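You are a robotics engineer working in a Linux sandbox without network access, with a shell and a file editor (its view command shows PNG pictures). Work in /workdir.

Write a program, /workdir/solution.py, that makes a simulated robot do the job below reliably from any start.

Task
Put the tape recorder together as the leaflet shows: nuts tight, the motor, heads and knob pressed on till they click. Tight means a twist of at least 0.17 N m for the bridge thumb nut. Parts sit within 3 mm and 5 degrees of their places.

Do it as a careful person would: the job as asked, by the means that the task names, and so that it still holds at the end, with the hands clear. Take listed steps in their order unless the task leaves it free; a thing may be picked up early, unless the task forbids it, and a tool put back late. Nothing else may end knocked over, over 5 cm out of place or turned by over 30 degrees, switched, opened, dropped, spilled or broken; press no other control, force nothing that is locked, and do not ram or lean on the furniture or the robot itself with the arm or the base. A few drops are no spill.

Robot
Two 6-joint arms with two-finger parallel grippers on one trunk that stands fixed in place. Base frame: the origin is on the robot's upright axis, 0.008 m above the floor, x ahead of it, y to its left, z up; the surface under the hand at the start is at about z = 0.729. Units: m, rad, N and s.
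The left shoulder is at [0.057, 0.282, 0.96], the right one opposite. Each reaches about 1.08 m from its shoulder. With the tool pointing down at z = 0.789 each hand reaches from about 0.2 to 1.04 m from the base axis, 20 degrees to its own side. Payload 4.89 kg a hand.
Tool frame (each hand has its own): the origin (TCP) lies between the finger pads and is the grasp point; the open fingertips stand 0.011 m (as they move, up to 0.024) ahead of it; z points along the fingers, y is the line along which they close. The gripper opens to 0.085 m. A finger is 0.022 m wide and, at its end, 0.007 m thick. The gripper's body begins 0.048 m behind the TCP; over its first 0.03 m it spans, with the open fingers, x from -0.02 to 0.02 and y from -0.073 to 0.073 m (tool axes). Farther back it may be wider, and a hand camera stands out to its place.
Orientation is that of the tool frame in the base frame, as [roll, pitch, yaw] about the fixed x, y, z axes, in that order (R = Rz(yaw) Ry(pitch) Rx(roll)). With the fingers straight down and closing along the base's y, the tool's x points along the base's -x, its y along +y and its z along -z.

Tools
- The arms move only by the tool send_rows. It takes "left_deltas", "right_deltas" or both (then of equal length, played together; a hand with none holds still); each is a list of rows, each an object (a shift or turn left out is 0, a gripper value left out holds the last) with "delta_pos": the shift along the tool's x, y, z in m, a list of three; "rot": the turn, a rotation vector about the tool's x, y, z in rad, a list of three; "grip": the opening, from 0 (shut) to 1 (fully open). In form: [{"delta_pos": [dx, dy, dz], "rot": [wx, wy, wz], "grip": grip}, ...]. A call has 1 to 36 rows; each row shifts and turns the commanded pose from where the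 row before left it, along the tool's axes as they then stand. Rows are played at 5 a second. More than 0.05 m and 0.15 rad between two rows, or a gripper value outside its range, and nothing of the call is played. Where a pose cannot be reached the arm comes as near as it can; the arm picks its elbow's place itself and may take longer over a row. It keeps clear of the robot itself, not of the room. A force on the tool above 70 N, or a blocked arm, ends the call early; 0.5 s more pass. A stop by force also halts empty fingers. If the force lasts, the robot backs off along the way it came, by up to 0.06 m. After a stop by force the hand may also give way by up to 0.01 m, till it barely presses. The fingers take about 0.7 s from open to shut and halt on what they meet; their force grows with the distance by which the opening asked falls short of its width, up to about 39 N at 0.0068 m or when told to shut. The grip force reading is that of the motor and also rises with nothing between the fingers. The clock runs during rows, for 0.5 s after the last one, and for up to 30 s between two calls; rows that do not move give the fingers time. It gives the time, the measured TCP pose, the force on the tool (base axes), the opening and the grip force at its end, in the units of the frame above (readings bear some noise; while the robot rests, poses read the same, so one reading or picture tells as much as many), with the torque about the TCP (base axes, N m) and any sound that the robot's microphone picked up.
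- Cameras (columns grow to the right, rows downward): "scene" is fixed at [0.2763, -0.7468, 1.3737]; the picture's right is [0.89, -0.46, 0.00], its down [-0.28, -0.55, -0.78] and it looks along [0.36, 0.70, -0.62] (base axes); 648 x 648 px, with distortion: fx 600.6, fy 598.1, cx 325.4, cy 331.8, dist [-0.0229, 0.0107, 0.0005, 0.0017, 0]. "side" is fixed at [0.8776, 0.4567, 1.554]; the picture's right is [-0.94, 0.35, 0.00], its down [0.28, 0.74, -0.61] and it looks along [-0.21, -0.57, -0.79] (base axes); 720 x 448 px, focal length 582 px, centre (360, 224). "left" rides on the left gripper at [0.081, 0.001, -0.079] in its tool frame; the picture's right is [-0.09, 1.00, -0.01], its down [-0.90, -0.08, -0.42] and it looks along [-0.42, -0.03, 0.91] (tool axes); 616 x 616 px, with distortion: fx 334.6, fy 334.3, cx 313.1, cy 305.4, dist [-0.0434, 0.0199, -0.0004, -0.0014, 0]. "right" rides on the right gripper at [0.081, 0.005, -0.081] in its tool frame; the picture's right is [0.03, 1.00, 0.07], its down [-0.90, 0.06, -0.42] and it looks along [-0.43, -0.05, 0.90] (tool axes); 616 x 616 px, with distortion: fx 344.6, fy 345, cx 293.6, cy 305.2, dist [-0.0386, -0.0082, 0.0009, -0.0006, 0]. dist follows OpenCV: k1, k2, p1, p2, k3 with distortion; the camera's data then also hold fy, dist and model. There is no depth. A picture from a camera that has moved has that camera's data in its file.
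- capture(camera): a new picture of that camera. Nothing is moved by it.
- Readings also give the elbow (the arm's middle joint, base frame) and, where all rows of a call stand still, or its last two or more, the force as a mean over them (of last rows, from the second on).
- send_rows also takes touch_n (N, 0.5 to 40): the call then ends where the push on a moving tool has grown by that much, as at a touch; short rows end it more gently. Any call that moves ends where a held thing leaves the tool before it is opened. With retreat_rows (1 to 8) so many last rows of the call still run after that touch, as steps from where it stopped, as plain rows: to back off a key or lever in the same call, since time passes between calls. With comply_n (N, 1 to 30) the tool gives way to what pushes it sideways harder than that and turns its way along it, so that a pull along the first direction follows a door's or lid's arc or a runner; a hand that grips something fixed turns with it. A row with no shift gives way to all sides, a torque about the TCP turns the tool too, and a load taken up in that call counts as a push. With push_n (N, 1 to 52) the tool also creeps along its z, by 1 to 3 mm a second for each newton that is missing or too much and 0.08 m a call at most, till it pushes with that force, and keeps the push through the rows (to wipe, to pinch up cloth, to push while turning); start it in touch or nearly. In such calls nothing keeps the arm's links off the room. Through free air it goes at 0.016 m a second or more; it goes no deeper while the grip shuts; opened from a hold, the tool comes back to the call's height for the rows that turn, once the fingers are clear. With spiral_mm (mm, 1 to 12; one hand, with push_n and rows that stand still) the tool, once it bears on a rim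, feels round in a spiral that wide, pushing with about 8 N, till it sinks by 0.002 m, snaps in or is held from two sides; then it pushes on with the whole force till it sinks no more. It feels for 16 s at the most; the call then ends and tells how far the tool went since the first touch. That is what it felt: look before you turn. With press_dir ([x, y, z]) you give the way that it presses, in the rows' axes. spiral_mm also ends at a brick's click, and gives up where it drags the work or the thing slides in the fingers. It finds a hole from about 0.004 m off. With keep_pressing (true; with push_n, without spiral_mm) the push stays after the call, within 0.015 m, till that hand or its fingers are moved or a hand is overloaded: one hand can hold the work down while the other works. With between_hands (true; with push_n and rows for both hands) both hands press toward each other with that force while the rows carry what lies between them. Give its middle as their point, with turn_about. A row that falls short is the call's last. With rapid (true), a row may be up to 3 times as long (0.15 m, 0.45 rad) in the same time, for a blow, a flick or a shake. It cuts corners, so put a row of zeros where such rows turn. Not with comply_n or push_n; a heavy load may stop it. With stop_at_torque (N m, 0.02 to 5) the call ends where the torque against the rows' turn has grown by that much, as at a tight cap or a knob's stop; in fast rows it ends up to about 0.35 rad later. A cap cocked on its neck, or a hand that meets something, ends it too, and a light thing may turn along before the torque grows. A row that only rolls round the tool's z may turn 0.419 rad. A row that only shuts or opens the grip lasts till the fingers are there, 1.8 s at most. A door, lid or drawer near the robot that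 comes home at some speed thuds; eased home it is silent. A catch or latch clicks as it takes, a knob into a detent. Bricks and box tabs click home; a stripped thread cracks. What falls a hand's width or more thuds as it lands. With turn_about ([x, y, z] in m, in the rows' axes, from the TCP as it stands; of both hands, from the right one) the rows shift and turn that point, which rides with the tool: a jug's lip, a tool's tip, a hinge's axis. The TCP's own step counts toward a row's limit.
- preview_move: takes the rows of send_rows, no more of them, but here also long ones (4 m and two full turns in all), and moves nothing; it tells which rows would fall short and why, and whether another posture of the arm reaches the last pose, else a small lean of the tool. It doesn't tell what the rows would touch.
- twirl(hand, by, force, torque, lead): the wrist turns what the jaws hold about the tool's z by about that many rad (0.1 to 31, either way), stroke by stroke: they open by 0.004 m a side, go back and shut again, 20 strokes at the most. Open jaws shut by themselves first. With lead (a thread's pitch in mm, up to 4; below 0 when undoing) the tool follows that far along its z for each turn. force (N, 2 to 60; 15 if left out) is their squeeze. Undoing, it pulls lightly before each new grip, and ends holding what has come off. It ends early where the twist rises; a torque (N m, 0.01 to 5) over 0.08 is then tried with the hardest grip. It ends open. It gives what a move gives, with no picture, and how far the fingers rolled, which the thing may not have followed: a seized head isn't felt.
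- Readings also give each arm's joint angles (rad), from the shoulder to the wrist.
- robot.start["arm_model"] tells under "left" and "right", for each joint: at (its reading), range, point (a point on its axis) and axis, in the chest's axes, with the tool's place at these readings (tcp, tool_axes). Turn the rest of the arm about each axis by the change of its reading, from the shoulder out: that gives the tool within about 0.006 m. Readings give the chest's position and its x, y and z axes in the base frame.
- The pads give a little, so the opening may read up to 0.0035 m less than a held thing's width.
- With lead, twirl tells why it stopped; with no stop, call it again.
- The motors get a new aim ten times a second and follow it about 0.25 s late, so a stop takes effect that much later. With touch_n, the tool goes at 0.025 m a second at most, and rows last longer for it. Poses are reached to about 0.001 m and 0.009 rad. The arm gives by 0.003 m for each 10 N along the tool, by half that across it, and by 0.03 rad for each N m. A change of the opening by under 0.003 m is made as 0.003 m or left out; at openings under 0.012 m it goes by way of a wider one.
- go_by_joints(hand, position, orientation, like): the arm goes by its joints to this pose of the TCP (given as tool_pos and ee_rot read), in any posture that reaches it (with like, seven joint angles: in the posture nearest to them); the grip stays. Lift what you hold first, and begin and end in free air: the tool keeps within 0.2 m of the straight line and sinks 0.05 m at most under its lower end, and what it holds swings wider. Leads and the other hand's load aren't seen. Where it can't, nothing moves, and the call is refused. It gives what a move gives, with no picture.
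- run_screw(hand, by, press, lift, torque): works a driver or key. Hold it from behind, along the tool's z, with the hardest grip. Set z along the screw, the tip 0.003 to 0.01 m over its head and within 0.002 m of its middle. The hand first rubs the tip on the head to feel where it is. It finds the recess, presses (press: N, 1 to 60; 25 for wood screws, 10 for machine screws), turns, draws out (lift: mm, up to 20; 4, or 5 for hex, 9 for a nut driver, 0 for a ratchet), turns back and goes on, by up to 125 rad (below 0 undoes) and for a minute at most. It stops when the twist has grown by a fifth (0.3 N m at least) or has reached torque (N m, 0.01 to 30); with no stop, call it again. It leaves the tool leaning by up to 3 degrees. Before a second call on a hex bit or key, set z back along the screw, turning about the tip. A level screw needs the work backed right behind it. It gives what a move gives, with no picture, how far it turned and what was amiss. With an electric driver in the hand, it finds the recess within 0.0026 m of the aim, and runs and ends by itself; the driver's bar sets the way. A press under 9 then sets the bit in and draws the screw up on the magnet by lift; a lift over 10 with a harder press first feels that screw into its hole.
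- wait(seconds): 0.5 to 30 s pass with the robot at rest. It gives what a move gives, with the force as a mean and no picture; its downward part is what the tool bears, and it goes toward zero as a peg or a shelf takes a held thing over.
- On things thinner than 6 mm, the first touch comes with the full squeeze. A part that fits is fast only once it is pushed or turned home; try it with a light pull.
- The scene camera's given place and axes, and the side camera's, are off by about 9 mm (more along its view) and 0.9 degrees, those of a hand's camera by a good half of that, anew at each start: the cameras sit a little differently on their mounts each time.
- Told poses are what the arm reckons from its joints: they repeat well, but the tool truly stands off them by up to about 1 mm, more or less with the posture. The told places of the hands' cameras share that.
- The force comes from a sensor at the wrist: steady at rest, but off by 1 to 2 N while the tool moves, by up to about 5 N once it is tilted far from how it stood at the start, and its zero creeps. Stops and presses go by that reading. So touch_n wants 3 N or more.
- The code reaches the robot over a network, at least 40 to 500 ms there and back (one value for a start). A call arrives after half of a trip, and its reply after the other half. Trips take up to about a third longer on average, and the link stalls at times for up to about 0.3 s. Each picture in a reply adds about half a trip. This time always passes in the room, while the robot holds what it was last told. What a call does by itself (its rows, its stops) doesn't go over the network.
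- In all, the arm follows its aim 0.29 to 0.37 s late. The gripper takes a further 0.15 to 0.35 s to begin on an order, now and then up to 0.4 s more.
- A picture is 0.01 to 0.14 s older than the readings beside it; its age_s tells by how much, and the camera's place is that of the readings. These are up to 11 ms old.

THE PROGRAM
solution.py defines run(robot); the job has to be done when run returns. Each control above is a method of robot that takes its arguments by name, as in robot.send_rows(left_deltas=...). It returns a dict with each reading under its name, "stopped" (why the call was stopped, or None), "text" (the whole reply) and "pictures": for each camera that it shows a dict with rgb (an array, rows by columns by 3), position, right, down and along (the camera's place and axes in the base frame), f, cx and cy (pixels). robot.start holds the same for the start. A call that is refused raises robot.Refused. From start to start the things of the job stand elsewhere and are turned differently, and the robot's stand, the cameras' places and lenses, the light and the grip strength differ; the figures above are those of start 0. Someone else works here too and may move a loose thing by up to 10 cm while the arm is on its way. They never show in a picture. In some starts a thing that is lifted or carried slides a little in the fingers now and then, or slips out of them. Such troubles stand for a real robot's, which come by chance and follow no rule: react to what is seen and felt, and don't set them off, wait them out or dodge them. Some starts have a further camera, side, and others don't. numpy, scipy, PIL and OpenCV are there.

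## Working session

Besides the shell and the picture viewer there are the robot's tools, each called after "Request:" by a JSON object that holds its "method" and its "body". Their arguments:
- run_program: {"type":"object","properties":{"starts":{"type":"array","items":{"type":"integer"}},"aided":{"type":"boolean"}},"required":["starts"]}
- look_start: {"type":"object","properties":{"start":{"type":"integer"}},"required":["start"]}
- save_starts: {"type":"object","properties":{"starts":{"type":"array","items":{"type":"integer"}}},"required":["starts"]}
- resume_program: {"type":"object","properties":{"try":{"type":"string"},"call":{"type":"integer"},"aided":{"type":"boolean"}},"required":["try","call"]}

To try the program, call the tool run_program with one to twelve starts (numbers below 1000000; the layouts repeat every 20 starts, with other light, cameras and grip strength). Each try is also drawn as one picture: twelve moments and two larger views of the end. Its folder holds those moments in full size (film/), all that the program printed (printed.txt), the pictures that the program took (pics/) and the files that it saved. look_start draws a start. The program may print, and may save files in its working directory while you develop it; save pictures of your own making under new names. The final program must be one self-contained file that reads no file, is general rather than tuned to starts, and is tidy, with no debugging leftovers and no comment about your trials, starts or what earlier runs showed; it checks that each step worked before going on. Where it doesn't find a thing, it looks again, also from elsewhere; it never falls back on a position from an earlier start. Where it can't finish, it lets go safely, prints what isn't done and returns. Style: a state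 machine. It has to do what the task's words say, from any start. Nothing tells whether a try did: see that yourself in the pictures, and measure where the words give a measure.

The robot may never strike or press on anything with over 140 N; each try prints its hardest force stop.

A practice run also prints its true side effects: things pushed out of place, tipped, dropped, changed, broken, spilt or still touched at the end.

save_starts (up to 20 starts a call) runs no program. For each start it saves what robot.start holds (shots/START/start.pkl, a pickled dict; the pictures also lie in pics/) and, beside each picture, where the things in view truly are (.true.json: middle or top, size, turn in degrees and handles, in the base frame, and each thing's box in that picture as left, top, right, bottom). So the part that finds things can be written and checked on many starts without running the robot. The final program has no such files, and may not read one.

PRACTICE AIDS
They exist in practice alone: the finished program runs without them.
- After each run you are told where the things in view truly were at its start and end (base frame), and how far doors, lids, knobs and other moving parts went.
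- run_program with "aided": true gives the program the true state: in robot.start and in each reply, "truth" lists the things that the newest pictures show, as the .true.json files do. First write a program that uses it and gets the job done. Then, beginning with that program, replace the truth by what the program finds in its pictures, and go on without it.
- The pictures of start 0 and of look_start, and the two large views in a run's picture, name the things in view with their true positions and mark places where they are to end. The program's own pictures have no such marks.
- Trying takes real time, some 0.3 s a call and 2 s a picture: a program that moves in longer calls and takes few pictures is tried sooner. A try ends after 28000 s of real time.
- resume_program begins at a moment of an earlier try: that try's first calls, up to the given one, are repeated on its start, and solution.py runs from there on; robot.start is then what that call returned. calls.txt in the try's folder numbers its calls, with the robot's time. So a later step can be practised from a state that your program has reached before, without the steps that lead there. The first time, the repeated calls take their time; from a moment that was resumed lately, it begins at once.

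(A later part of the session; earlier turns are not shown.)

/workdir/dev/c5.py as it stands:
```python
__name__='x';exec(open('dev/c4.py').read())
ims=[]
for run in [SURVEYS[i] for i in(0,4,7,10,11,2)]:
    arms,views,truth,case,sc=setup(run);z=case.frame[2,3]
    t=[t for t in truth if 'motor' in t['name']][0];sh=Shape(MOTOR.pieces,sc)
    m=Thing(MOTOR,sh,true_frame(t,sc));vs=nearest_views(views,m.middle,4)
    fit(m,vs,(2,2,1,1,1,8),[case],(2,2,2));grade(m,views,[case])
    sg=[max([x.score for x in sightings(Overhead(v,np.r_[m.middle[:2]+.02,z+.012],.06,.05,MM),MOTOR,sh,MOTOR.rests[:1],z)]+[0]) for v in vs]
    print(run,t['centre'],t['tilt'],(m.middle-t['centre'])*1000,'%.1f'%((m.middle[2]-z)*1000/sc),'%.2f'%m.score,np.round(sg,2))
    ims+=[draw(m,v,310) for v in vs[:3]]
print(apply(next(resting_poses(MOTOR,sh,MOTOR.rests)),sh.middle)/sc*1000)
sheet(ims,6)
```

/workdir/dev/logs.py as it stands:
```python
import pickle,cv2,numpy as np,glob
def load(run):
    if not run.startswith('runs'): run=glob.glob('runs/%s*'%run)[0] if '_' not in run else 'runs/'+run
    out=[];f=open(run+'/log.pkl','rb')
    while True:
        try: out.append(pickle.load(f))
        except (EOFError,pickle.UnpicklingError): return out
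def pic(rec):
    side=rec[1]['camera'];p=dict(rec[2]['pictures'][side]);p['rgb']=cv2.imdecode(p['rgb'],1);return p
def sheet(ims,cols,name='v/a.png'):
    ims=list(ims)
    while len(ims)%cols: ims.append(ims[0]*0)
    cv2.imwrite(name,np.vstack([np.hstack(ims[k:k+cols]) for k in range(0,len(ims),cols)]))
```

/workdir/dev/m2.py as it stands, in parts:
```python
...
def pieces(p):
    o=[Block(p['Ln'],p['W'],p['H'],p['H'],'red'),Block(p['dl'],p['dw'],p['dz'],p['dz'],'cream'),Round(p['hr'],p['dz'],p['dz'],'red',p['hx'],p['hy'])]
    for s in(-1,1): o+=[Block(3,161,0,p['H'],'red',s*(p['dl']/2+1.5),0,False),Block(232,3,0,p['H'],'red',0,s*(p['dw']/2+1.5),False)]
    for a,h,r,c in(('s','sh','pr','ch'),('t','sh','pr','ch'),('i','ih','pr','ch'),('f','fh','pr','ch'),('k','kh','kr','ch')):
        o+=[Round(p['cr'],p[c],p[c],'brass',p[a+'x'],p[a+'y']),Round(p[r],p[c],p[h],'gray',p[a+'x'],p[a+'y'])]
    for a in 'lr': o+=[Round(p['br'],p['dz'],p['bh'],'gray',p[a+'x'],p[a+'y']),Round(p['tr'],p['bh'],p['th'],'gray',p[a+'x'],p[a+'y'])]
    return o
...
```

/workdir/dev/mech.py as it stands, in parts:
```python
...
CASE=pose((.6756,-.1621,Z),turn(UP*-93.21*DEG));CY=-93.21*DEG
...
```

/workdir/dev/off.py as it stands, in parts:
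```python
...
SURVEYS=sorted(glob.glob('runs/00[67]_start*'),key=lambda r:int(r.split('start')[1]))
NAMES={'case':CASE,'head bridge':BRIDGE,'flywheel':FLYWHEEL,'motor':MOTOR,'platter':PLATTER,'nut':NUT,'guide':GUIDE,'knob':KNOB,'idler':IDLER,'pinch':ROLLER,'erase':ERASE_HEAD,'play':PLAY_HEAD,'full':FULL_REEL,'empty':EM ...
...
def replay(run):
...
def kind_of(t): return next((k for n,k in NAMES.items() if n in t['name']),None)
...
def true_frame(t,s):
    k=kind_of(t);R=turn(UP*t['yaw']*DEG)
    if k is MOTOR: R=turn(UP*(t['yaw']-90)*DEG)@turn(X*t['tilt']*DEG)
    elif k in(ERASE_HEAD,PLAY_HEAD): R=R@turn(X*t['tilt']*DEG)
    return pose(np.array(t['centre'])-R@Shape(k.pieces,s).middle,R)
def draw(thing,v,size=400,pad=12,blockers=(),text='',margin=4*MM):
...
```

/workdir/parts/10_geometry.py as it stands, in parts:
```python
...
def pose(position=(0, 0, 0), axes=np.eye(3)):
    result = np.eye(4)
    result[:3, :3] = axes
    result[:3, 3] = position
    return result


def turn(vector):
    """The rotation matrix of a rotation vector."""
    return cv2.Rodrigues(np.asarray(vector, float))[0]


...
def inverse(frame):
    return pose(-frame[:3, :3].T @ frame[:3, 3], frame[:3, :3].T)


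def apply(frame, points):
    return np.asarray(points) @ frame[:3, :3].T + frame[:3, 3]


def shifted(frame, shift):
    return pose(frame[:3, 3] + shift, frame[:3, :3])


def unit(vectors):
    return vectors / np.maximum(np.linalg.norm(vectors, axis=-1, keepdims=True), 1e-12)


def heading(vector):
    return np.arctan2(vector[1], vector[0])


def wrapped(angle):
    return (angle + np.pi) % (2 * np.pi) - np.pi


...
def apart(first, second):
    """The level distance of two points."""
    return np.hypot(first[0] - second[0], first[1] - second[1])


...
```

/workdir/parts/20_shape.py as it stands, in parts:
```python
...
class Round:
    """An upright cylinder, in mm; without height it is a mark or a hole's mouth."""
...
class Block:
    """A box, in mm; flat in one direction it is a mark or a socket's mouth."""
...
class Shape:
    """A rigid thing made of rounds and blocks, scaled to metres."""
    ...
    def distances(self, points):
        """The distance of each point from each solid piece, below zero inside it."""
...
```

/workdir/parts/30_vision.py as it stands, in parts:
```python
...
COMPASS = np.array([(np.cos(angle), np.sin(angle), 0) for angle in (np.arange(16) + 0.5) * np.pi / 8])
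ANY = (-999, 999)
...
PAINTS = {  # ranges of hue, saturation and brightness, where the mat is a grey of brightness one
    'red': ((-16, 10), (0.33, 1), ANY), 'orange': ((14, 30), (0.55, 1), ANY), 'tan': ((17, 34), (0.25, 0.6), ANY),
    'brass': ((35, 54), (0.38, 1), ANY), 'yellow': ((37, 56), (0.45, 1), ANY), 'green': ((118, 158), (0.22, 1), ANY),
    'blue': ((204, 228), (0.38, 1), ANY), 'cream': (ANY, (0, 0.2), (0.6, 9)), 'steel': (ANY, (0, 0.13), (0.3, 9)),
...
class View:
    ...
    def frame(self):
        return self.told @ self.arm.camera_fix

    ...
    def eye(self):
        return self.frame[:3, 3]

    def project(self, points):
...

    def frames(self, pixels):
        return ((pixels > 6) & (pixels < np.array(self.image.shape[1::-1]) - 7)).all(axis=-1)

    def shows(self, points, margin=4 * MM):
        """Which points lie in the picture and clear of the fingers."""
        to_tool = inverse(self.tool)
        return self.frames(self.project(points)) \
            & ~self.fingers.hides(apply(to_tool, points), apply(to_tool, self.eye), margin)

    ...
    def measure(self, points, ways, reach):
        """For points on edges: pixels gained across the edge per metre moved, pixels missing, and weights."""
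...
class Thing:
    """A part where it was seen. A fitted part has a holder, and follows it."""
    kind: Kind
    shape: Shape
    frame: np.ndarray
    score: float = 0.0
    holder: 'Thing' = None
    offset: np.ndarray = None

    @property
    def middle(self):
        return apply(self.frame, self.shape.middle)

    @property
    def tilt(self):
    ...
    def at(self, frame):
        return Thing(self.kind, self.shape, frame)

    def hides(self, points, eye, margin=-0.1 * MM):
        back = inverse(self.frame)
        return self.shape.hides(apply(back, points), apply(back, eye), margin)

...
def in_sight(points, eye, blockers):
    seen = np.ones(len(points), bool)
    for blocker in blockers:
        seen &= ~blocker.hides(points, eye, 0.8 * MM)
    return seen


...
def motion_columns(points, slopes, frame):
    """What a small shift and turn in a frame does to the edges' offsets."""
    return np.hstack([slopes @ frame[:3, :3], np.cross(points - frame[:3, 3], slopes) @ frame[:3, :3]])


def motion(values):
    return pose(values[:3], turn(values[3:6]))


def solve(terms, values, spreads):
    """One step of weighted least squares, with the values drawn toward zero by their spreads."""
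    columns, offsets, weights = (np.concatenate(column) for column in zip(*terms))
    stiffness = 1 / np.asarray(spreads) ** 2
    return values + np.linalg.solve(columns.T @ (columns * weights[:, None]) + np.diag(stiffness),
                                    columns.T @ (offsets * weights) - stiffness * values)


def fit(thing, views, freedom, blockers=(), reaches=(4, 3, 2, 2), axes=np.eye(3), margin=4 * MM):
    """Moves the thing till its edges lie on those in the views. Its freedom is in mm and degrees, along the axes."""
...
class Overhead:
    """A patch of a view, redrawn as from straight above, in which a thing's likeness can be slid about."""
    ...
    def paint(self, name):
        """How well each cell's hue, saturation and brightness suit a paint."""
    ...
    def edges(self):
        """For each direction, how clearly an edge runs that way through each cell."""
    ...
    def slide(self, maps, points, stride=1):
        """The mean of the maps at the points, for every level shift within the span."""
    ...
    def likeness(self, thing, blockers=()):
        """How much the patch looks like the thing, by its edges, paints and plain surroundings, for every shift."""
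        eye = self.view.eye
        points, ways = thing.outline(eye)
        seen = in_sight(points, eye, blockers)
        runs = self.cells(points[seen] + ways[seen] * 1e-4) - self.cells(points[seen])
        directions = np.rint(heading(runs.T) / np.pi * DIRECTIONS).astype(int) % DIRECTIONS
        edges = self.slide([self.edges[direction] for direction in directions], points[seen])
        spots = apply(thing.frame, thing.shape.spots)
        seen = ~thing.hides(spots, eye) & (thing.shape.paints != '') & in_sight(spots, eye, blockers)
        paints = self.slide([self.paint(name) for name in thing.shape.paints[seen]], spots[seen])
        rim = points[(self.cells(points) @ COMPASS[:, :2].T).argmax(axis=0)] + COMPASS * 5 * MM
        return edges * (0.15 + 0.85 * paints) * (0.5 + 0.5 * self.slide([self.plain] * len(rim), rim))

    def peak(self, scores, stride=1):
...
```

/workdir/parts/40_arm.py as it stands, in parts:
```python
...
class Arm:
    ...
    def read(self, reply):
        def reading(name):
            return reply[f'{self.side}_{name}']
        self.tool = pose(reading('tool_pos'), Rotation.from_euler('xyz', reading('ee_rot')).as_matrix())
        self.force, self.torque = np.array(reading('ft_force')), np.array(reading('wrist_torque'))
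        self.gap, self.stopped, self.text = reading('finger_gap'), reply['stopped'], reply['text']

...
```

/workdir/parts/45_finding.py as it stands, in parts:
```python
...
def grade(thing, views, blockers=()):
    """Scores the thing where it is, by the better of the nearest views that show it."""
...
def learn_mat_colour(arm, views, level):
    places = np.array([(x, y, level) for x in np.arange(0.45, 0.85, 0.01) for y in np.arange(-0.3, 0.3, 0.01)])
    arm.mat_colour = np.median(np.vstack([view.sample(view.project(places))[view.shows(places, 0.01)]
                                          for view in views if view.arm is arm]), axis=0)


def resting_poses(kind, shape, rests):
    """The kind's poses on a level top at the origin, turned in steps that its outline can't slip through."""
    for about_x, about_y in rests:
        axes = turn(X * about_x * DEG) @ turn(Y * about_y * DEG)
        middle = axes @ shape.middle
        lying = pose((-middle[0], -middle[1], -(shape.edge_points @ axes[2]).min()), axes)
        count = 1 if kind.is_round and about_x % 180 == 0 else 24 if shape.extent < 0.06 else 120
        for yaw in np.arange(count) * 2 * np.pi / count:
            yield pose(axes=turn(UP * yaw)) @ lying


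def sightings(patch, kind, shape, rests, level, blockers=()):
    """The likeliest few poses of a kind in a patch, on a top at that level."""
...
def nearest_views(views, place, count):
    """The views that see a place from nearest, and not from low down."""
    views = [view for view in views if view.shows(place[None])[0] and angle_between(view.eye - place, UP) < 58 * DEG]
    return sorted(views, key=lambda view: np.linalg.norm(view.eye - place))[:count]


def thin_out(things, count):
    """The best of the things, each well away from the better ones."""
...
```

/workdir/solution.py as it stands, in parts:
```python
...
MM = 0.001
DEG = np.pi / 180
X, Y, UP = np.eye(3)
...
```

View /workdir/v/a.png

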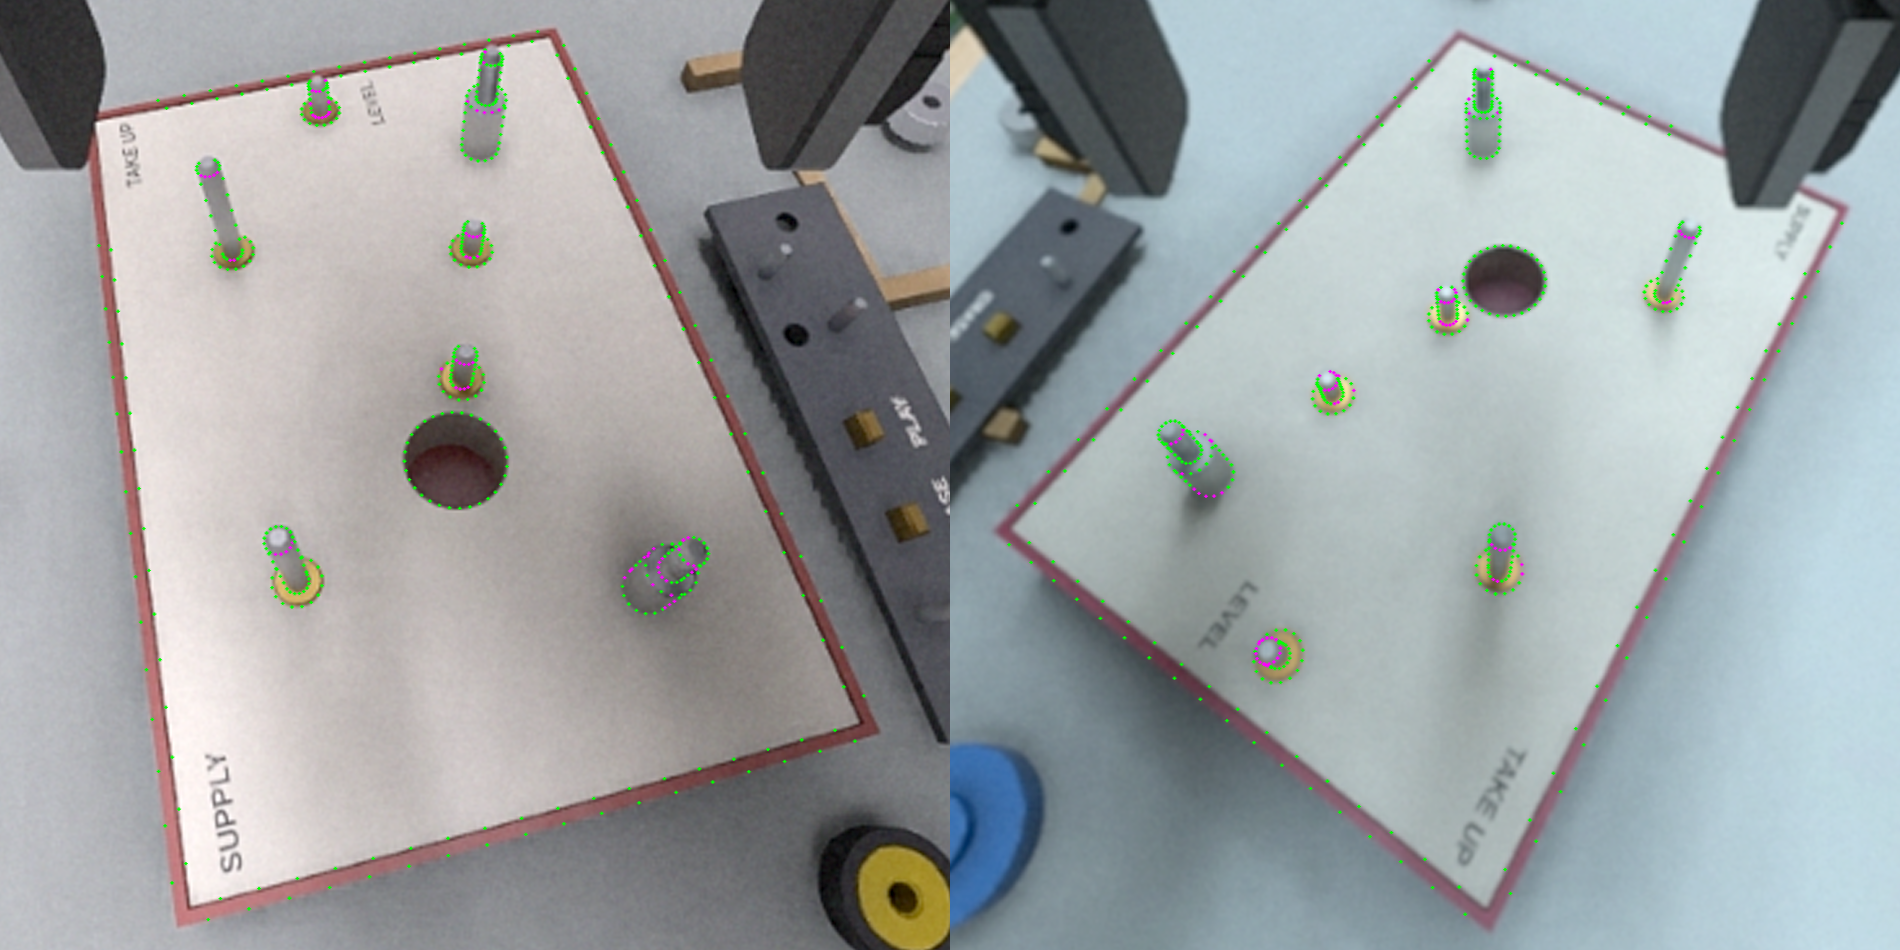

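```bash
cd /workdir && cat >> dev/off.py <<'EOF'
def setup(run):
    arms,views,truth=replay(run);F,sc,cal=pickle.load(open('dev/calib.pkl','rb'))[run]
    for k,a in arms.items(): a.camera_fix=cal[k][0];learn_mat_colour(a,views,F[2,3])
    return arms,views,truth,Thing(CASE,Shape(CASE.pieces,sc),F),sc
EOF
sed -i "1s/.*/exec(open('dev\/off.py').read())/" dev/c5.py; sed -i "s/holder: 'Thing' = None/holder: object = None/" parts/30_vision.py; python3 dev/c5.py 2>&1 | tail
```

```text
runs/007_start0 [0.673, 0.205, 0.743] 82 [ 0.45 -0.86 -0.24] 14.6 0.24 [0.24 0.21 0.25 0.19]
runs/006_start5 [0.758, 0.133, 0.746] 82 [ 0.27 -0.23  0.33] 15.2 0.42 [0.3  0.28 0.28 0.31]
runs/007_start9 [0.544, -0.018, 0.743] 82 [-0.18 -1.21  0.54] 15.4 0.32 [0.25 0.26 0.24 0.22]
runs/007_start16 [0.569, 0.058, 0.749] 82 [ 0.48  0.54 -0.3 ] 14.5 0.43 [0.22 0.3  0.37 0.18]
runs/007_start18 [0.695, 0.133, 0.751] 82 [-0.3  -0.39 -0.34] 14.2 0.35 [0.24 0.24 0.25 0.21]
runs/007_start2 [0.726, 0.311, 0.754] 82 [-0.47 -0.18 -0.48] 16.2 0.44 [0.41 0.3  0.22 0.22]
[ 0.    0.   15.52]
```

View /workdir/v/a.png

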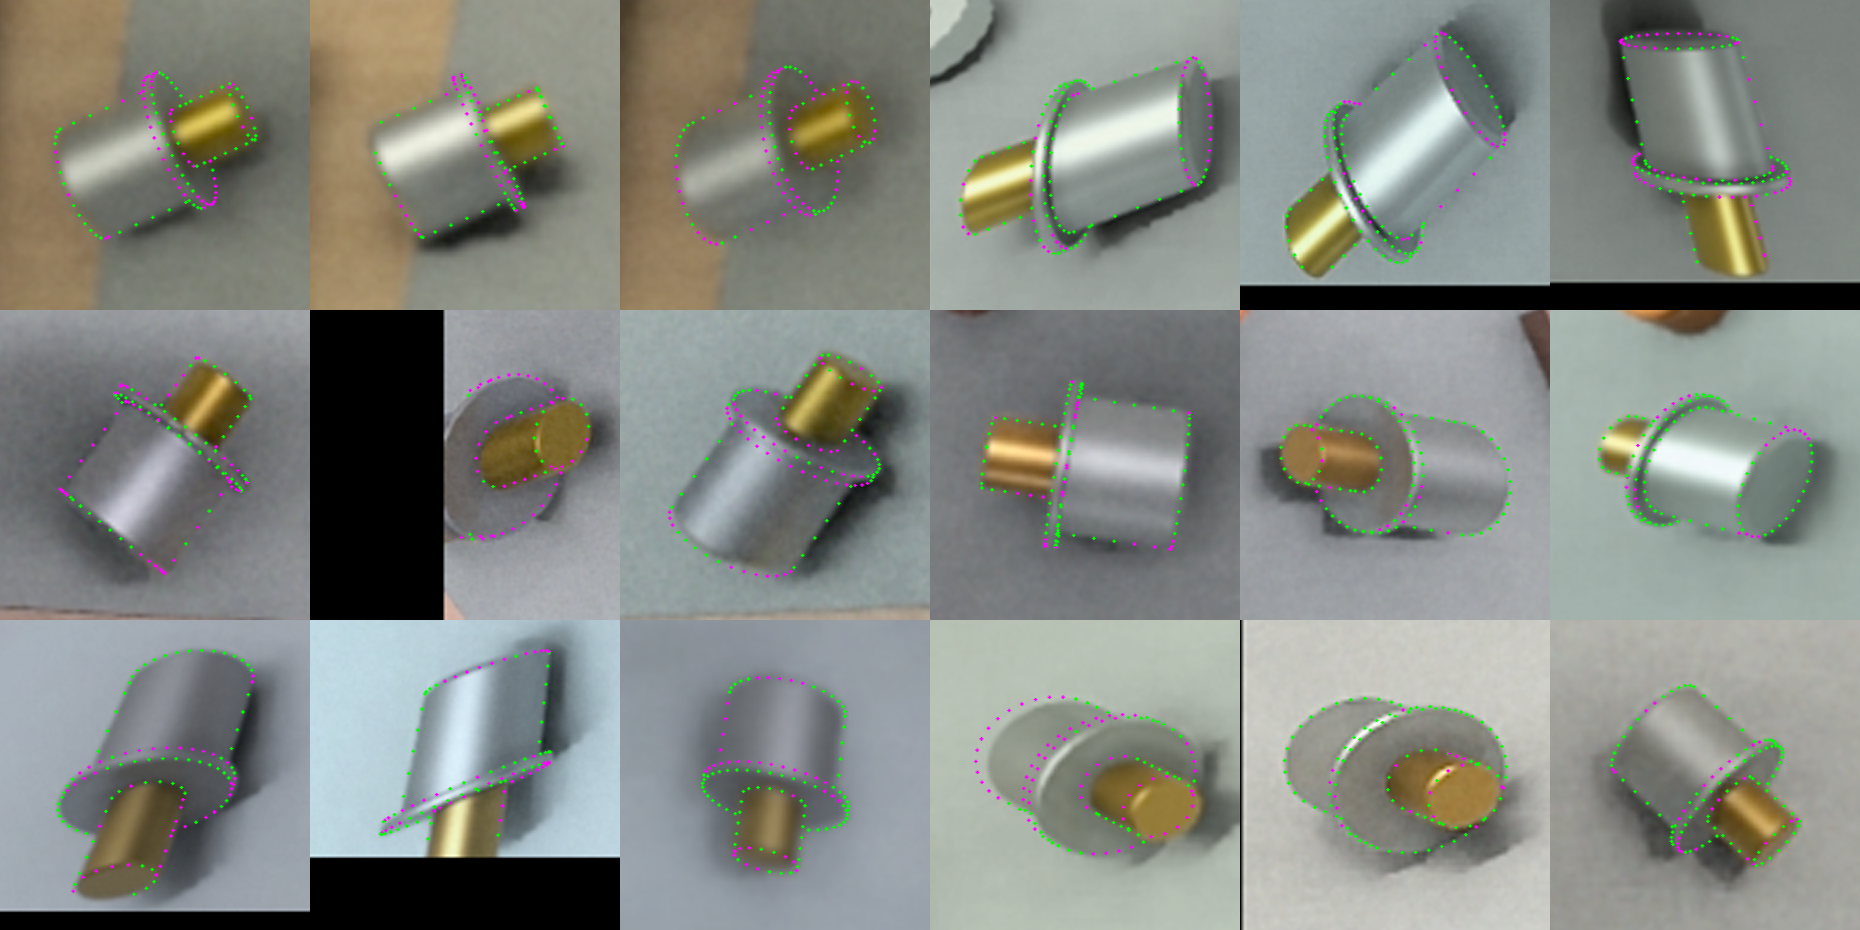

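```bash
cd /workdir && python3 - <<'EOF'
s=open('/workdir/parts/30_vision.py').read()
s=s.replace('''        seen = ~thing.hides(spots, eye) & (thing.shape.paints != '') & in_sight(spots, eye, blockers)
        paints = self.slide([self.paint(name) for name in thing.shape.paints[seen]], spots[seen])
        rim = points[(self.cells(points) @ COMPASS[:, :2].T).argmax(axis=0)] + COMPASS * 5 * MM
        return edges * (0.15 + 0.85 * paints) * (0.5 + 0.5 * self.slide([self.plain] * len(rim), rim))
''','''        seen = ~thing.hides(spots, eye) & in_sight(spots, eye, blockers)
        for name in set(thing.shape.paints[seen]) - {''}:
            scores *= 0.15 + 0.85 * self.slide(itertools.repeat(self.paint(name)),
                                               spots[seen & (thing.shape.paints == name)])
        around = points[(self.cells(points) @ COMPASS[:, :2].T).argmax(axis=0)] + COMPASS * 6 * self.cell
        return scores * (0.3 + 0.7 * self.slide(itertools.repeat(self.plain), around))
''')
s=s.replace("        edges = self.slide([self.edges","        scores = self.slide([self.edges")
s=s.replace("'brass': ((35, 54), (0.38, 1), ANY)","'brass': ((29, 54), (0.33, 1), ANY)").replace("'yellow': ((37, 56)","'yellow': ((34, 58)").replace("'orange': ((14, 30)","'orange': ((12, 33)").replace("'tan': ((17, 34)","'tan': ((14, 36)")
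open('/workdir/parts/30_vision.py','w').write(s)
s=open('/workdir/parts/45_finding.py').read()
s=s.replace("24 if shape.extent < 0.06 else 120","24 if shape.extent < 0.06 else 45")
s+='''

def refine(thing, views, blockers, reaches=(2, 2, 2), tilting=1.0):
    """Fits and grades a sighting; a box is also tried turned by quarter or half turns."""
    turns = 1 if thing.kind.is_round else 2 if thing.kind is BRIDGE else 4
    views, pivot = nearest_views(views, thing.middle, 5), pose(thing.middle)
    twins = [thing.at(pivot @ pose(axes=turn(UP * 2 * np.pi * index / turns)) @ inverse(pivot) @ thing.frame)
             for index in range(turns)]
    freedom = (3, 3, tilting, tilting, tilting, 8)
    return max((grade(fit(twin, views, freedom, blockers, reaches), views, blockers) for twin in twins),
               key=lambda twin: twin.score)


def search(shapes, views, middle, spans, blockers, every_rest=False):
    """Candidates for each kind on the level of the middle, within the spans from it."""
    found = []
    for cell, kinds in ((MM, set(shapes) - {BRIDGE}), (2.5 * MM, set(shapes) & {BRIDGE})):
        seen = {kind: [] for kind in kinds}
        counts = np.ceil(np.array(spans) / (55 * cell)).astype(int)
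        for tile in np.ndindex(*counts) if kinds else ():
            place = middle + np.append((2 * np.array(tile) + 1 - counts) * spans / counts, 0.01)
            for view in nearest_views(views, place, 3):
                patch = Overhead(view, place, (spans / counts).max() + 5 * cell, 50 * cell, cell)
                for kind in kinds:
                    seen[kind] += sightings(patch, kind, shapes[kind], kind.rests[:None if every_rest else 1], middle[2])
        for kind in kinds:
            if kind is BRIDGE:
                found += [refine(thing.at(shifted(thing.frame, UP * lift)), views, blockers, (8, 8, 6, 4, 3, 2, 2), 10)
                          for thing in thin_out(seen[kind], 3) for lift in (0, 0.008)]
            else:
                likely = thin_out([grade(thing, views, blockers) for thing in thin_out(seen[kind], 14)], 5)
                found += [refine(thing, views, blockers) for thing in likely]
    return sorted(found, key=lambda thing: -thing.score)


def standing_points(views, level):
    """Points high above the table, such as the leaflet's print, from features that two views share."""
    finder, matcher = cv2.SIFT_create(700), cv2.BFMatcher()
    features = []
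    for view in views:
        keys, codes = finder.detectAndCompute(view.image.mean(axis=2).astype(np.uint8), None)
        if len(keys) > 1:
            features.append((view, view.rays(np.array([key.pt for key in keys])), codes))
    points = [np.empty((0, 3))]
    for (first, rays, codes), (second, other_rays, other_codes) in itertools.combinations(features, 2):
        base = second.eye - first.eye
        if first.arm is not second.arm or not 0.06 < np.linalg.norm(base) < 0.3:
            continue
        pairs = np.array([(best.queryIdx, best.trainIdx) for best, rival in matcher.knnMatch(codes, other_codes, 2)
                          if best.distance < 0.75 * rival.distance], int).reshape(-1, 2)
        ours, theirs = rays[pairs[:, 0]], other_rays[pairs[:, 1]]
        normals = np.cross(ours, theirs)
        sines = np.maximum(np.linalg.norm(normals, axis=1), 1e-6)
        ranges = (np.cross(base, theirs) * normals).sum(axis=1) / sines ** 2
        meet = (np.abs(normals @ base) / sines < 2 * MM) & (sines > 0.12) & (ranges > 0.13) & (ranges < 0.8)
        points.append(first.eye + ours[meet] * ranges[meet, None])
    points = np.vstack(points)
    points = np.unique(np.round(points[(points[:, 2] > level + 0.045) & (points[:, 2] < level + 0.35)] / 0.008), axis=0)
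    return 0.008 * points[cKDTree(points).query_ball_point(points, 4, return_length=True) >= 4]
'''
open('/workdir/parts/45_finding.py','w').write(s)
s=open('/workdir/parts/30_vision.py').read()
s=s.replace('''    def frames(self, pixels):
        return ((pixels > 6) & (pixels < np.array(self.image.shape[1::-1]) - 7)).all(axis=-1)
''','''    def rays(self, pixels):
        plane = cv2.undistortPoints(((pixels - self.centre) / self.focal)[:, None], np.eye(3), self.lens)[:, 0]
        return unit(np.column_stack([plane, np.ones(len(plane))])) @ self.frame[:3, :3].T
''').replace('''        to_tool = inverse(self.tool)
        return self.frames(self.project(points)) \\
''','''        to_tool, pixels = inverse(self.tool), self.project(points)
        return ((pixels > 6) & (pixels < np.array(self.image.shape[1::-1]) - 7)).all(axis=1) \\
''')
open('/workdir/parts/30_vision.py','w').write(s)
EOF
cat > parts/50_bench.py <<'EOF'


# --------------------------------------------------------------------------------------------------------- the bench

WORK_MIDDLE, WORK_SPANS = (0.7, 0.0), np.array([0.385, 0.55])
MAP_CELL, MAP_SPAN = 0.005, 0.7
LEAST_SCORE = 0.2


class Bench:
    """What is known of the work place: the case, the loose and the fitted parts, bare mat and what else stands about."""

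    def __init__(self, level):
        self.level, self.scale = level, 1.0
        self.case, self.loose, self.fitted = None, [], []
        self.standing = np.empty((0, 3))
        steps = np.arange(-round(MAP_SPAN / MAP_CELL), round(MAP_SPAN / MAP_CELL) + 1) * MAP_CELL
        self.map_points = np.array((*WORK_MIDDLE, 0)) + steps[:, None, None] * X + steps[:, None] * Y
        self.bare = np.zeros(self.map_points.shape[:2], bool)

    @property
    def things(self):
        return [*self.assembly, *self.loose]

    @property
    def assembly(self):
        return [self.case, *self.fitted] if self.case else []

    def shape(self, kind):
        return Shape(kind.pieces, self.scale)

    def chart(self, view):
        """Marks as bare the wide stretches of plain grey in a view."""
        colours = cv2.GaussianBlur(view.image / view.arm.mat_colour.astype(np.float32), (0, 0), 1.5)
        _, saturation, brightness = cv2.split(cv2.cvtColor(colours, cv2.COLOR_RGB2HSV))
        slope = np.hypot(*np.gradient(np.log(brightness + 0.15)))
        plain = (saturation < 0.09) & (brightness > 0.45) & (brightness < 1.45) & (slope < 0.018)
        _, labels, sizes, _ = cv2.connectedComponentsWithStats(cv2.erode(plain.astype(np.uint8), np.ones((3, 3))))
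        wide = ((sizes[:, cv2.CC_STAT_AREA] > 5000)[labels] & (labels > 0)).astype(np.uint8)
        points = self.map_points + UP * self.level
        steep = unit(view.eye - points)[..., 2] > 0.5
        self.bare |= steep & (cv2.remap(wide, view.project(points).astype(np.float32), None, cv2.INTER_NEAREST) > 0)

    def footprints(self, things, margin):
        covered = np.zeros(self.bare.shape, np.uint8)
        for thing in things:
            cells = (apply(thing.frame, thing.shape.edge_points) - self.map_points[0, 0])[:, 1::-1] / MAP_CELL
            cv2.fillConvexPoly(covered, cv2.convexHull(np.rint(cells).astype(np.int32)), 1)
        return cv2.distanceTransform(1 - covered, cv2.DIST_L2, 3) * MAP_CELL <= margin

    def take_stock(self, wanted, views, middle, spans, every_rest=False):
        """Looks for the wanted kinds, one of each entry, and adds what it finds to the loose parts."""
        wanted = list(wanted)
        for thing in search({kind: self.shape(kind) for kind in wanted}, views, middle, spans, self.assembly, every_rest):
            if thing.score > LEAST_SCORE and thing.kind in wanted and not self.is_taken(thing):
                wanted.remove(thing.kind)
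                self.loose.append(thing)
        self.bare |= self.footprints([thing for thing in self.things if thing.kind is not BRIDGE], 0.012)

    def is_taken(self, thing):
        """Whether a known thing fills the place that this one would need."""
        for other in self.things:
            small, large = sorted((thing, other), key=lambda each: each.shape.extent)
            depths = large.shape.distances(apply(inverse(large.frame) @ small.frame, small.shape.spots)).min(axis=1)
            if (depths < -0.8 * MM).mean() > 0.2 or np.linalg.norm(thing.middle - other.middle) < 0.009:
                return True
        return False
EOF
cat > dev/c4.py <<'EOF'
exec(open('dev/off.py').read())
for run in SURVEYS[int(sys.argv[1])::2]:
    arms,views,truth,case,sc=setup(run);z=case.frame[2,3];t0=time.time()
    kinds=[k for k in NAMES.values() if k is not CASE];shapes={k:Shape(k.pieces,sc) for k in kinds}
    found=search(shapes,views,np.array((*WORK_MIDDLE,z)),WORK_SPANS,[case])
    t1=time.time();line=run[14:]+' ';ims=[]
    for k in kinds:
        c=[t for t in found if t.kind is k];tr=[t for t in truth if kind_of(t) is k]
        good=[next((t for t in c if apart(u['centre'],t.middle)<.004),None) for u in tr] if tr else c[:1];miss=None in good;good=[g for g in good if g];bad=[t for t in c if all(apart(t.middle,g.middle)>.01 for g in good)]
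        flip=any(abs(wrapped(heading(g.frame[:3,0])-heading(true_frame(u,sc)[:3,0])))>.3 for g,u in zip(good,tr)) and not k.is_round
        line+='%s %s%s%s/%s|'%(k.name.split()[0][:3],','.join('%.0f'%(100*t.score) for t in good),'!!' if miss else '','F' if flip else '','%.0f'%(100*bad[0].score) if bad else '')
        if k is BRIDGE and good: line+='t%.0f:%d|'%(good[0].tilt/DEG,tr[0]['tilt'])
    b=Bench(z);b.scale=sc;b.case=case
    for v in views: b.chart(v)
    t2=time.time();P=standing_points(views,z)
    print(line,'%.0f+%.0f+%.0fs'%(t1-t0,t2-t1,time.time()-t2),len(P),flush=True)
    im=np.zeros((*b.bare.shape,3),np.uint8);im[b.bare]=110;im[b.footprints([case]+[t for t in found if t.score>.3],0)]=(0,160,0);im=cv2.resize(im,None,fx=2,fy=2,interpolation=0)
    for p in P: cv2.circle(im,tuple(((p-b.map_points[0,0])[1::-1]/MAP_CELL*2).astype(int).tolist()),1,(255-int((p[2]-z)*900),80,int((p[2]-z)*900)),-1)
    cv2.imwrite('v/m%02d.png'%SURVEYS.index(run),im[::-1,::-1][50:430,40:520])
EOF
(python3 dev/c4.py 0 > v/o0 2>&1 & python3 dev/c4.py 1 > v/o1 2>&1; wait); cat v/o0 v/o1; python3 -c "
exec(open('dev/logs.py').read());sheet([cv2.imread(f) for f in sorted(glob.glob('v/m[0-9][0-9].png'))],4)"
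```

```text
0 bri 43/10|t1:0|fly 62/14|mot 24/24|pla 56,62/15|thu 66,64/39|tap 50,55/25|kno 70/24|idl 59/0|pin 61/11|era 64F/11|pla 59F/42|ful 54/17|emp 57/18| 25+0+1s 152
2 bri !!/16|fly 68/17|mot 46/19|pla 64,63/16|thu 62,70/36|tap 47,39/9|kno 62/15|idl 64/|pin 59/13|era 62/17|pla 58F/27|ful 63/12|emp 63/22| 27+0+1s 225
5 bri 20/3|t5:4|fly 59/24|mot 30/12|pla 68,59/13|thu 73,65/35|tap 28,44/22|kno 70/22|idl 56/|pin 64/15|era 64F/13|pla 60/35|ful 68/3|emp 67/20| 28+0+1s 204
8 bri 21/7|t2:0|fly 71/21|mot 31/20|pla 57,57/13|thu 58,68/38|tap 39,42/14|kno 63/12|idl 68/6|pin 56/42|era 64/18|pla 48F/32|ful 54/31|emp 46/18| 26+0+1s 238
12 bri !!/8|fly 63/22|mot 38/17|pla 66,65/11|thu 42,66/31|tap 44,44/14|kno 67/9|idl 74/4|pin 52/11|era 57/15|pla 51/27|ful 71/14|emp 59/29| 28+0+1s 274
16 bri !!/15|fly 64/21|mot 28/19|pla 67,61/12|thu 62,67/28|tap 53,42/14|kno 67/21|idl 64/|pin 51/10|era 64/27|pla 60F/38|ful 39/11|emp 43/16| 28+0+1s 280
1 bri 7/6|t3:0|fly 68/10|mot 39/20|pla 65,58/13|thu 49,63/35|tap 44,40/11|kno 60/10|idl 60/7|pin 61/14|era 67/16|pla 44F/38|ful 58/13|emp 63/32| 26+0+1s 211
3 bri 41/12|t4:0|fly 51/30|mot 36/16|pla 62,68/12|thu 69,40/26|tap 51,48/10|kno 73/14|idl 68/5|pin 68/14|era 71/15|pla 60F/30|ful 51/12|emp 57/21| 25+0+1s 325
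7 bri 36/5|t19:20|fly 68/29|mot 31/14|pla 61,62/13|thu 63,65/34|tap 41,48/11|kno 65/18|idl 66/4|pin 55/11|era 60/16|pla 63/47|ful 57/13|emp 70/27| 28+0+1s 222
9 bri 12/7|t2:4|fly 70/21|mot !!/18|pla 59,55/14|thu 68,63/34|tap 42,45/14|kno 64/35|idl 69/|pin 55/11|era 57/18|pla 61/37|ful 53/11|emp 54/20| 29+0+1s 281
14 bri 18/6|t2:0|fly 68/16|mot 35/13|pla 51,58/14|thu 56,52/43|tap 53,39/20|kno 63/11|idl 68/4|pin 52/12|era 57/8|pla 66/33|ful 60/31|emp 76/21| 26+0+1s 168
18 bri 34/5|t1:0|fly 52/25|mot 22/23|pla 61,68/11|thu 44,57/35|tap 40,40/21|kno 40/21|idl 54/2|pin 50/9|era 53F/21|pla 43/39|ful 53/13|emp 68/19| 27+0+1s 172
```

View /workdir/v/a.png

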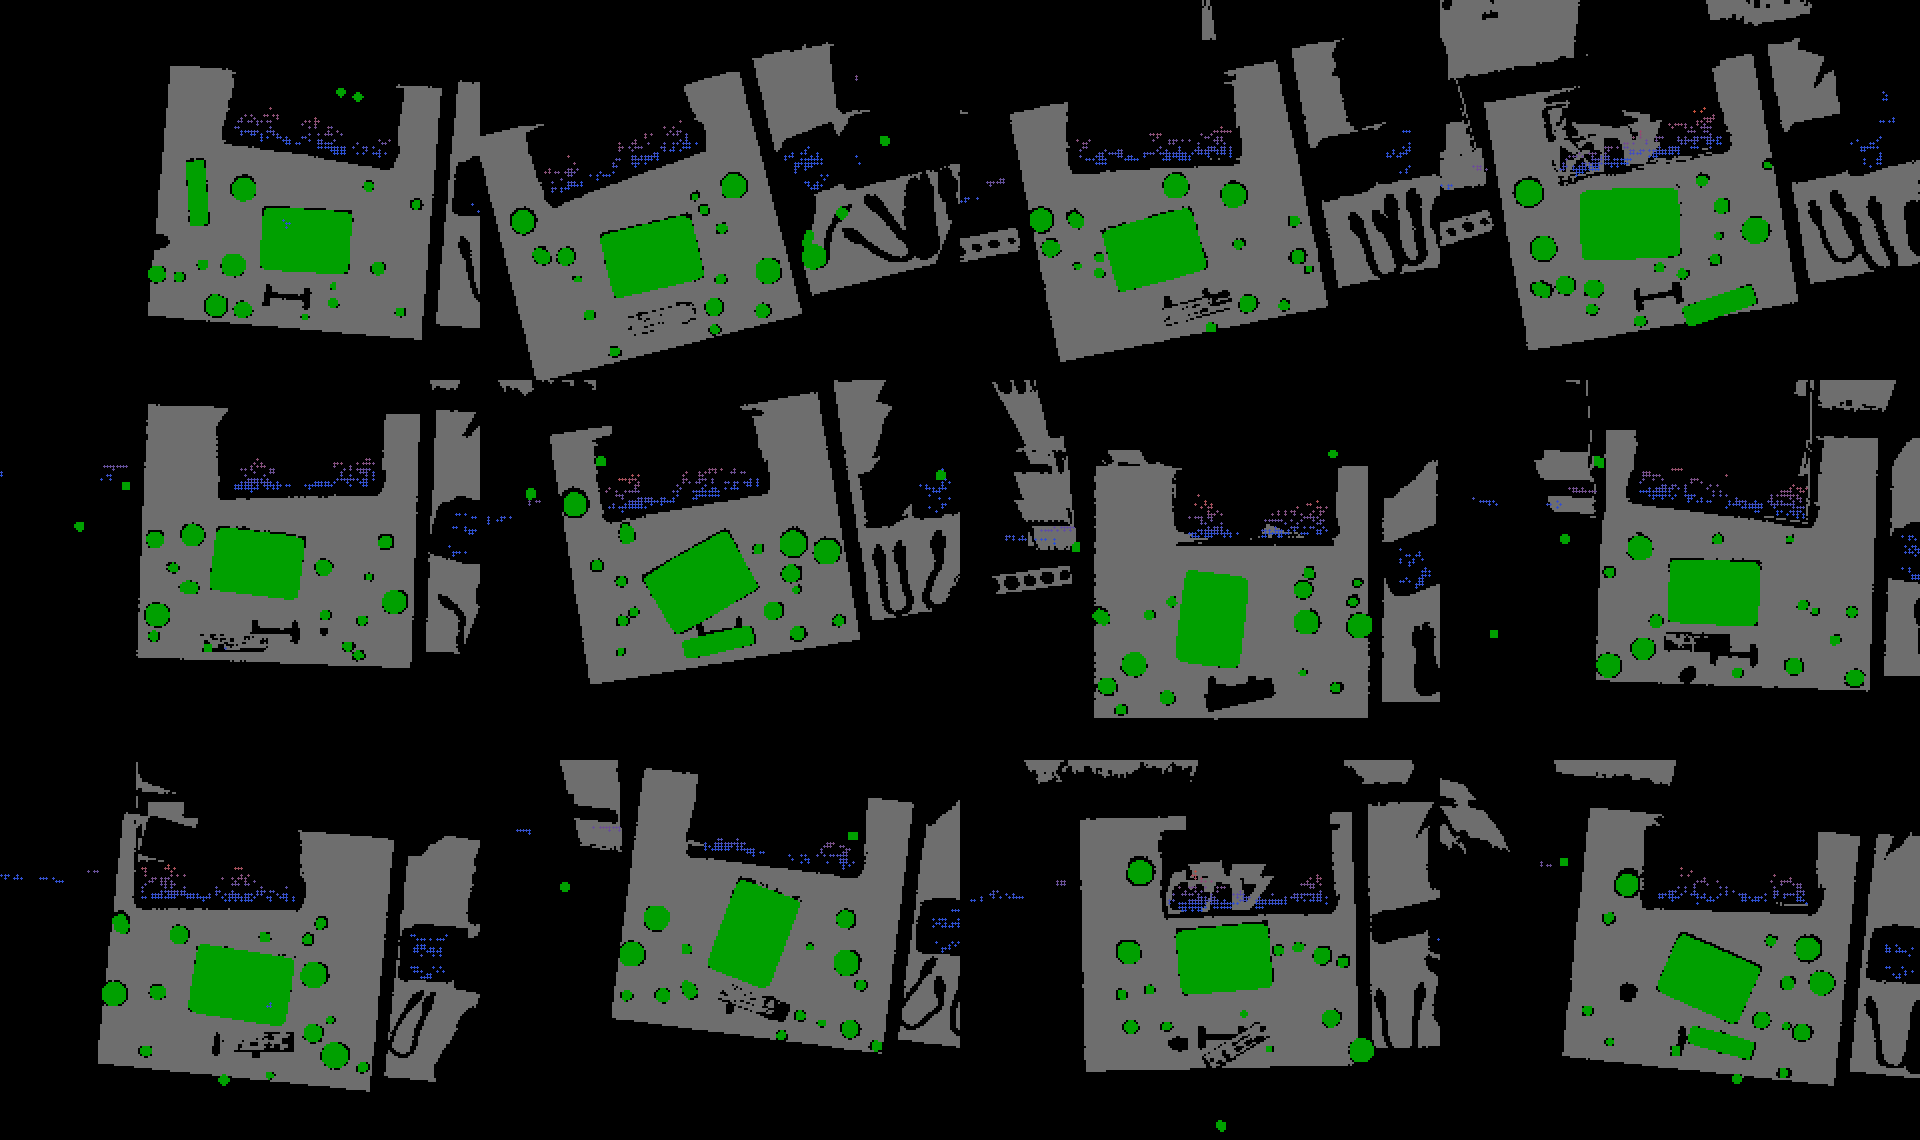

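```bash
cd /workdir && cat >> dev/off.py <<'EOF'
def measure_dims(kind,G,pieces,frame,sc,views,blockers=(),free=(2,2,2,3,3,3),sig=1.,reaches=(3,3,2,2,2,2),margin=4*MM):
    keys=list(G);vals=np.zeros(6+len(keys));first=frame
    for reach in reaches:
        P={k:G[k]+d for k,d in zip(keys,vals[6:])};sh=Shape(pieces(P),sc);shs=[Shape(pieces(dict(P,**{k:P[k]+1e-4})),sc) for k in keys];terms=[]
        for v in views:
            eye=apply(inverse(frame),v.eye);p,w=sh.edges(eye);W=apply(frame,p);ok=~sh.hides(p,eye)&v.shows(W,margin)&in_sight(W,v.eye,blockers)
            sl,off,wt=v.measure(W[ok],w[ok]@frame[:3,:3].T,reach)
            J=[((apply(frame,s2.edges(eye)[0])-W)[ok]*sl).sum(1)/1e-4 if len(s2.edges(eye)[0])==len(p) else 0*off for s2 in shs]
            terms.append((np.column_stack([motion_columns(W[ok],sl,first),*J]),off,wt))
        vals=solve(terms,vals,np.r_[np.array(free)*np.repeat((MM,DEG),3),[sig]*len(keys)]);frame=first@motion(vals)
    return P,Thing(kind,sh,frame)
EOF
cat > dev/c5.py <<'EOF'
exec(open('dev/off.py').read())
ims=[]
def br(p):
    t=p['t'];o=[Block(p['l'],p['w'],0,t,'')]
    for k in 'abc': o.append(Round(p['hr' if k!='c' else 'cr'],t,t,'',p[k+'x'],p[k+'y']))
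    for k in 'def': o.append(Round(p['pr'],t,p['ph' if k!='f' else 'fh'],'',p[k+'x'],p[k+'y']))
    for k in 'gi': o.append(Block(p['bl'],p['bw'],t,p['bh'],'',p[k+'x'],p[k+'y']))
    return o
G=dict(l=168,w=42,t=4,hr=3.7,cr=4.2,ax=-72,ay=-2,bx=72,by=-2,cx=34,cy=12,dx=-52,dy=13,ex=56,ey=13,fx=34,fy=-1,pr=2.75,ph=18,fh=18,gx=-28,gy=8.5,ix=0,iy=8.5,bl=9,bw=5,bh=11.5);A=[]
for run in SURVEYS:
    arms,views,truth,case,sc=setup(run);z=case.frame[2,3]
    t=[t for t in truth if 'head bridge' in t['name']][0];sh=Shape(BRIDGE.pieces,sc)
    m=refine(Thing(BRIDGE,sh,true_frame(t,sc)),views,[case],(8,8,6,4,3,2,2),10);vs=nearest_views(views,m.middle,6)
    P,m2=measure_dims(BRIDGE,G,br,m.frame,sc,vs,[case]);A.append(list(P.values()))
    print(run[14:],t['tilt'],'%.1f %.2f'%(m.tilt/DEG,m.score),end='; ')
    ims+=[draw(m,vs[0],630,text='%.2f'%m.score)[130:500]]
print();print(' '.join('%s=%.2f(%.2f)'%(k,a,b) for k,a,b in zip(G,np.median(A,0),1.48*np.median(np.abs(A-np.median(A,0)),0))))
sheet([ims[i] for i in(1,2,4,7,8,10)],3)
EOF
python3 dev/c5.py
```

```text
0 0 1.2 0.44; 1 0 0.4 0.24; 2 0 1.4 0.40; 3 0 1.7 0.42; 5 4 4.1 0.32; 7 20 18.4 0.35; 8 0 0.7 0.46; 9 4 4.8 0.34; 12 0 0.8 0.28; 14 0 1.1 0.32; 16 6 5.5 0.40; 18 0 1.2 0.32; 
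l=168.16(0.43) w=41.94(0.34) t=3.94(0.17) hr=3.58(0.11) cr=3.93(0.09) ax=-72.04(0.16) ay=-1.94(0.13) bx=72.17(0.28) by=-2.05(0.28) cx=34.08(0.17) cy=11.98(0.12) dx=-52.09(0.25) dy=12.95(0.17) ex=56.06(0.16) ey=12.96(0.13) fx=34.09(0.06) fy=-0.97(0.10) pr=1.96(0.31) ph=18.86(0.27) fh=18.70(0.42) gx=-28.03(0.13) gy=8.02(0.11) ix=0.02(0.18) iy=8.03(0.17) bl=8.77(0.28) bw=4.89(0.17) bh=11.77(0.20)
```

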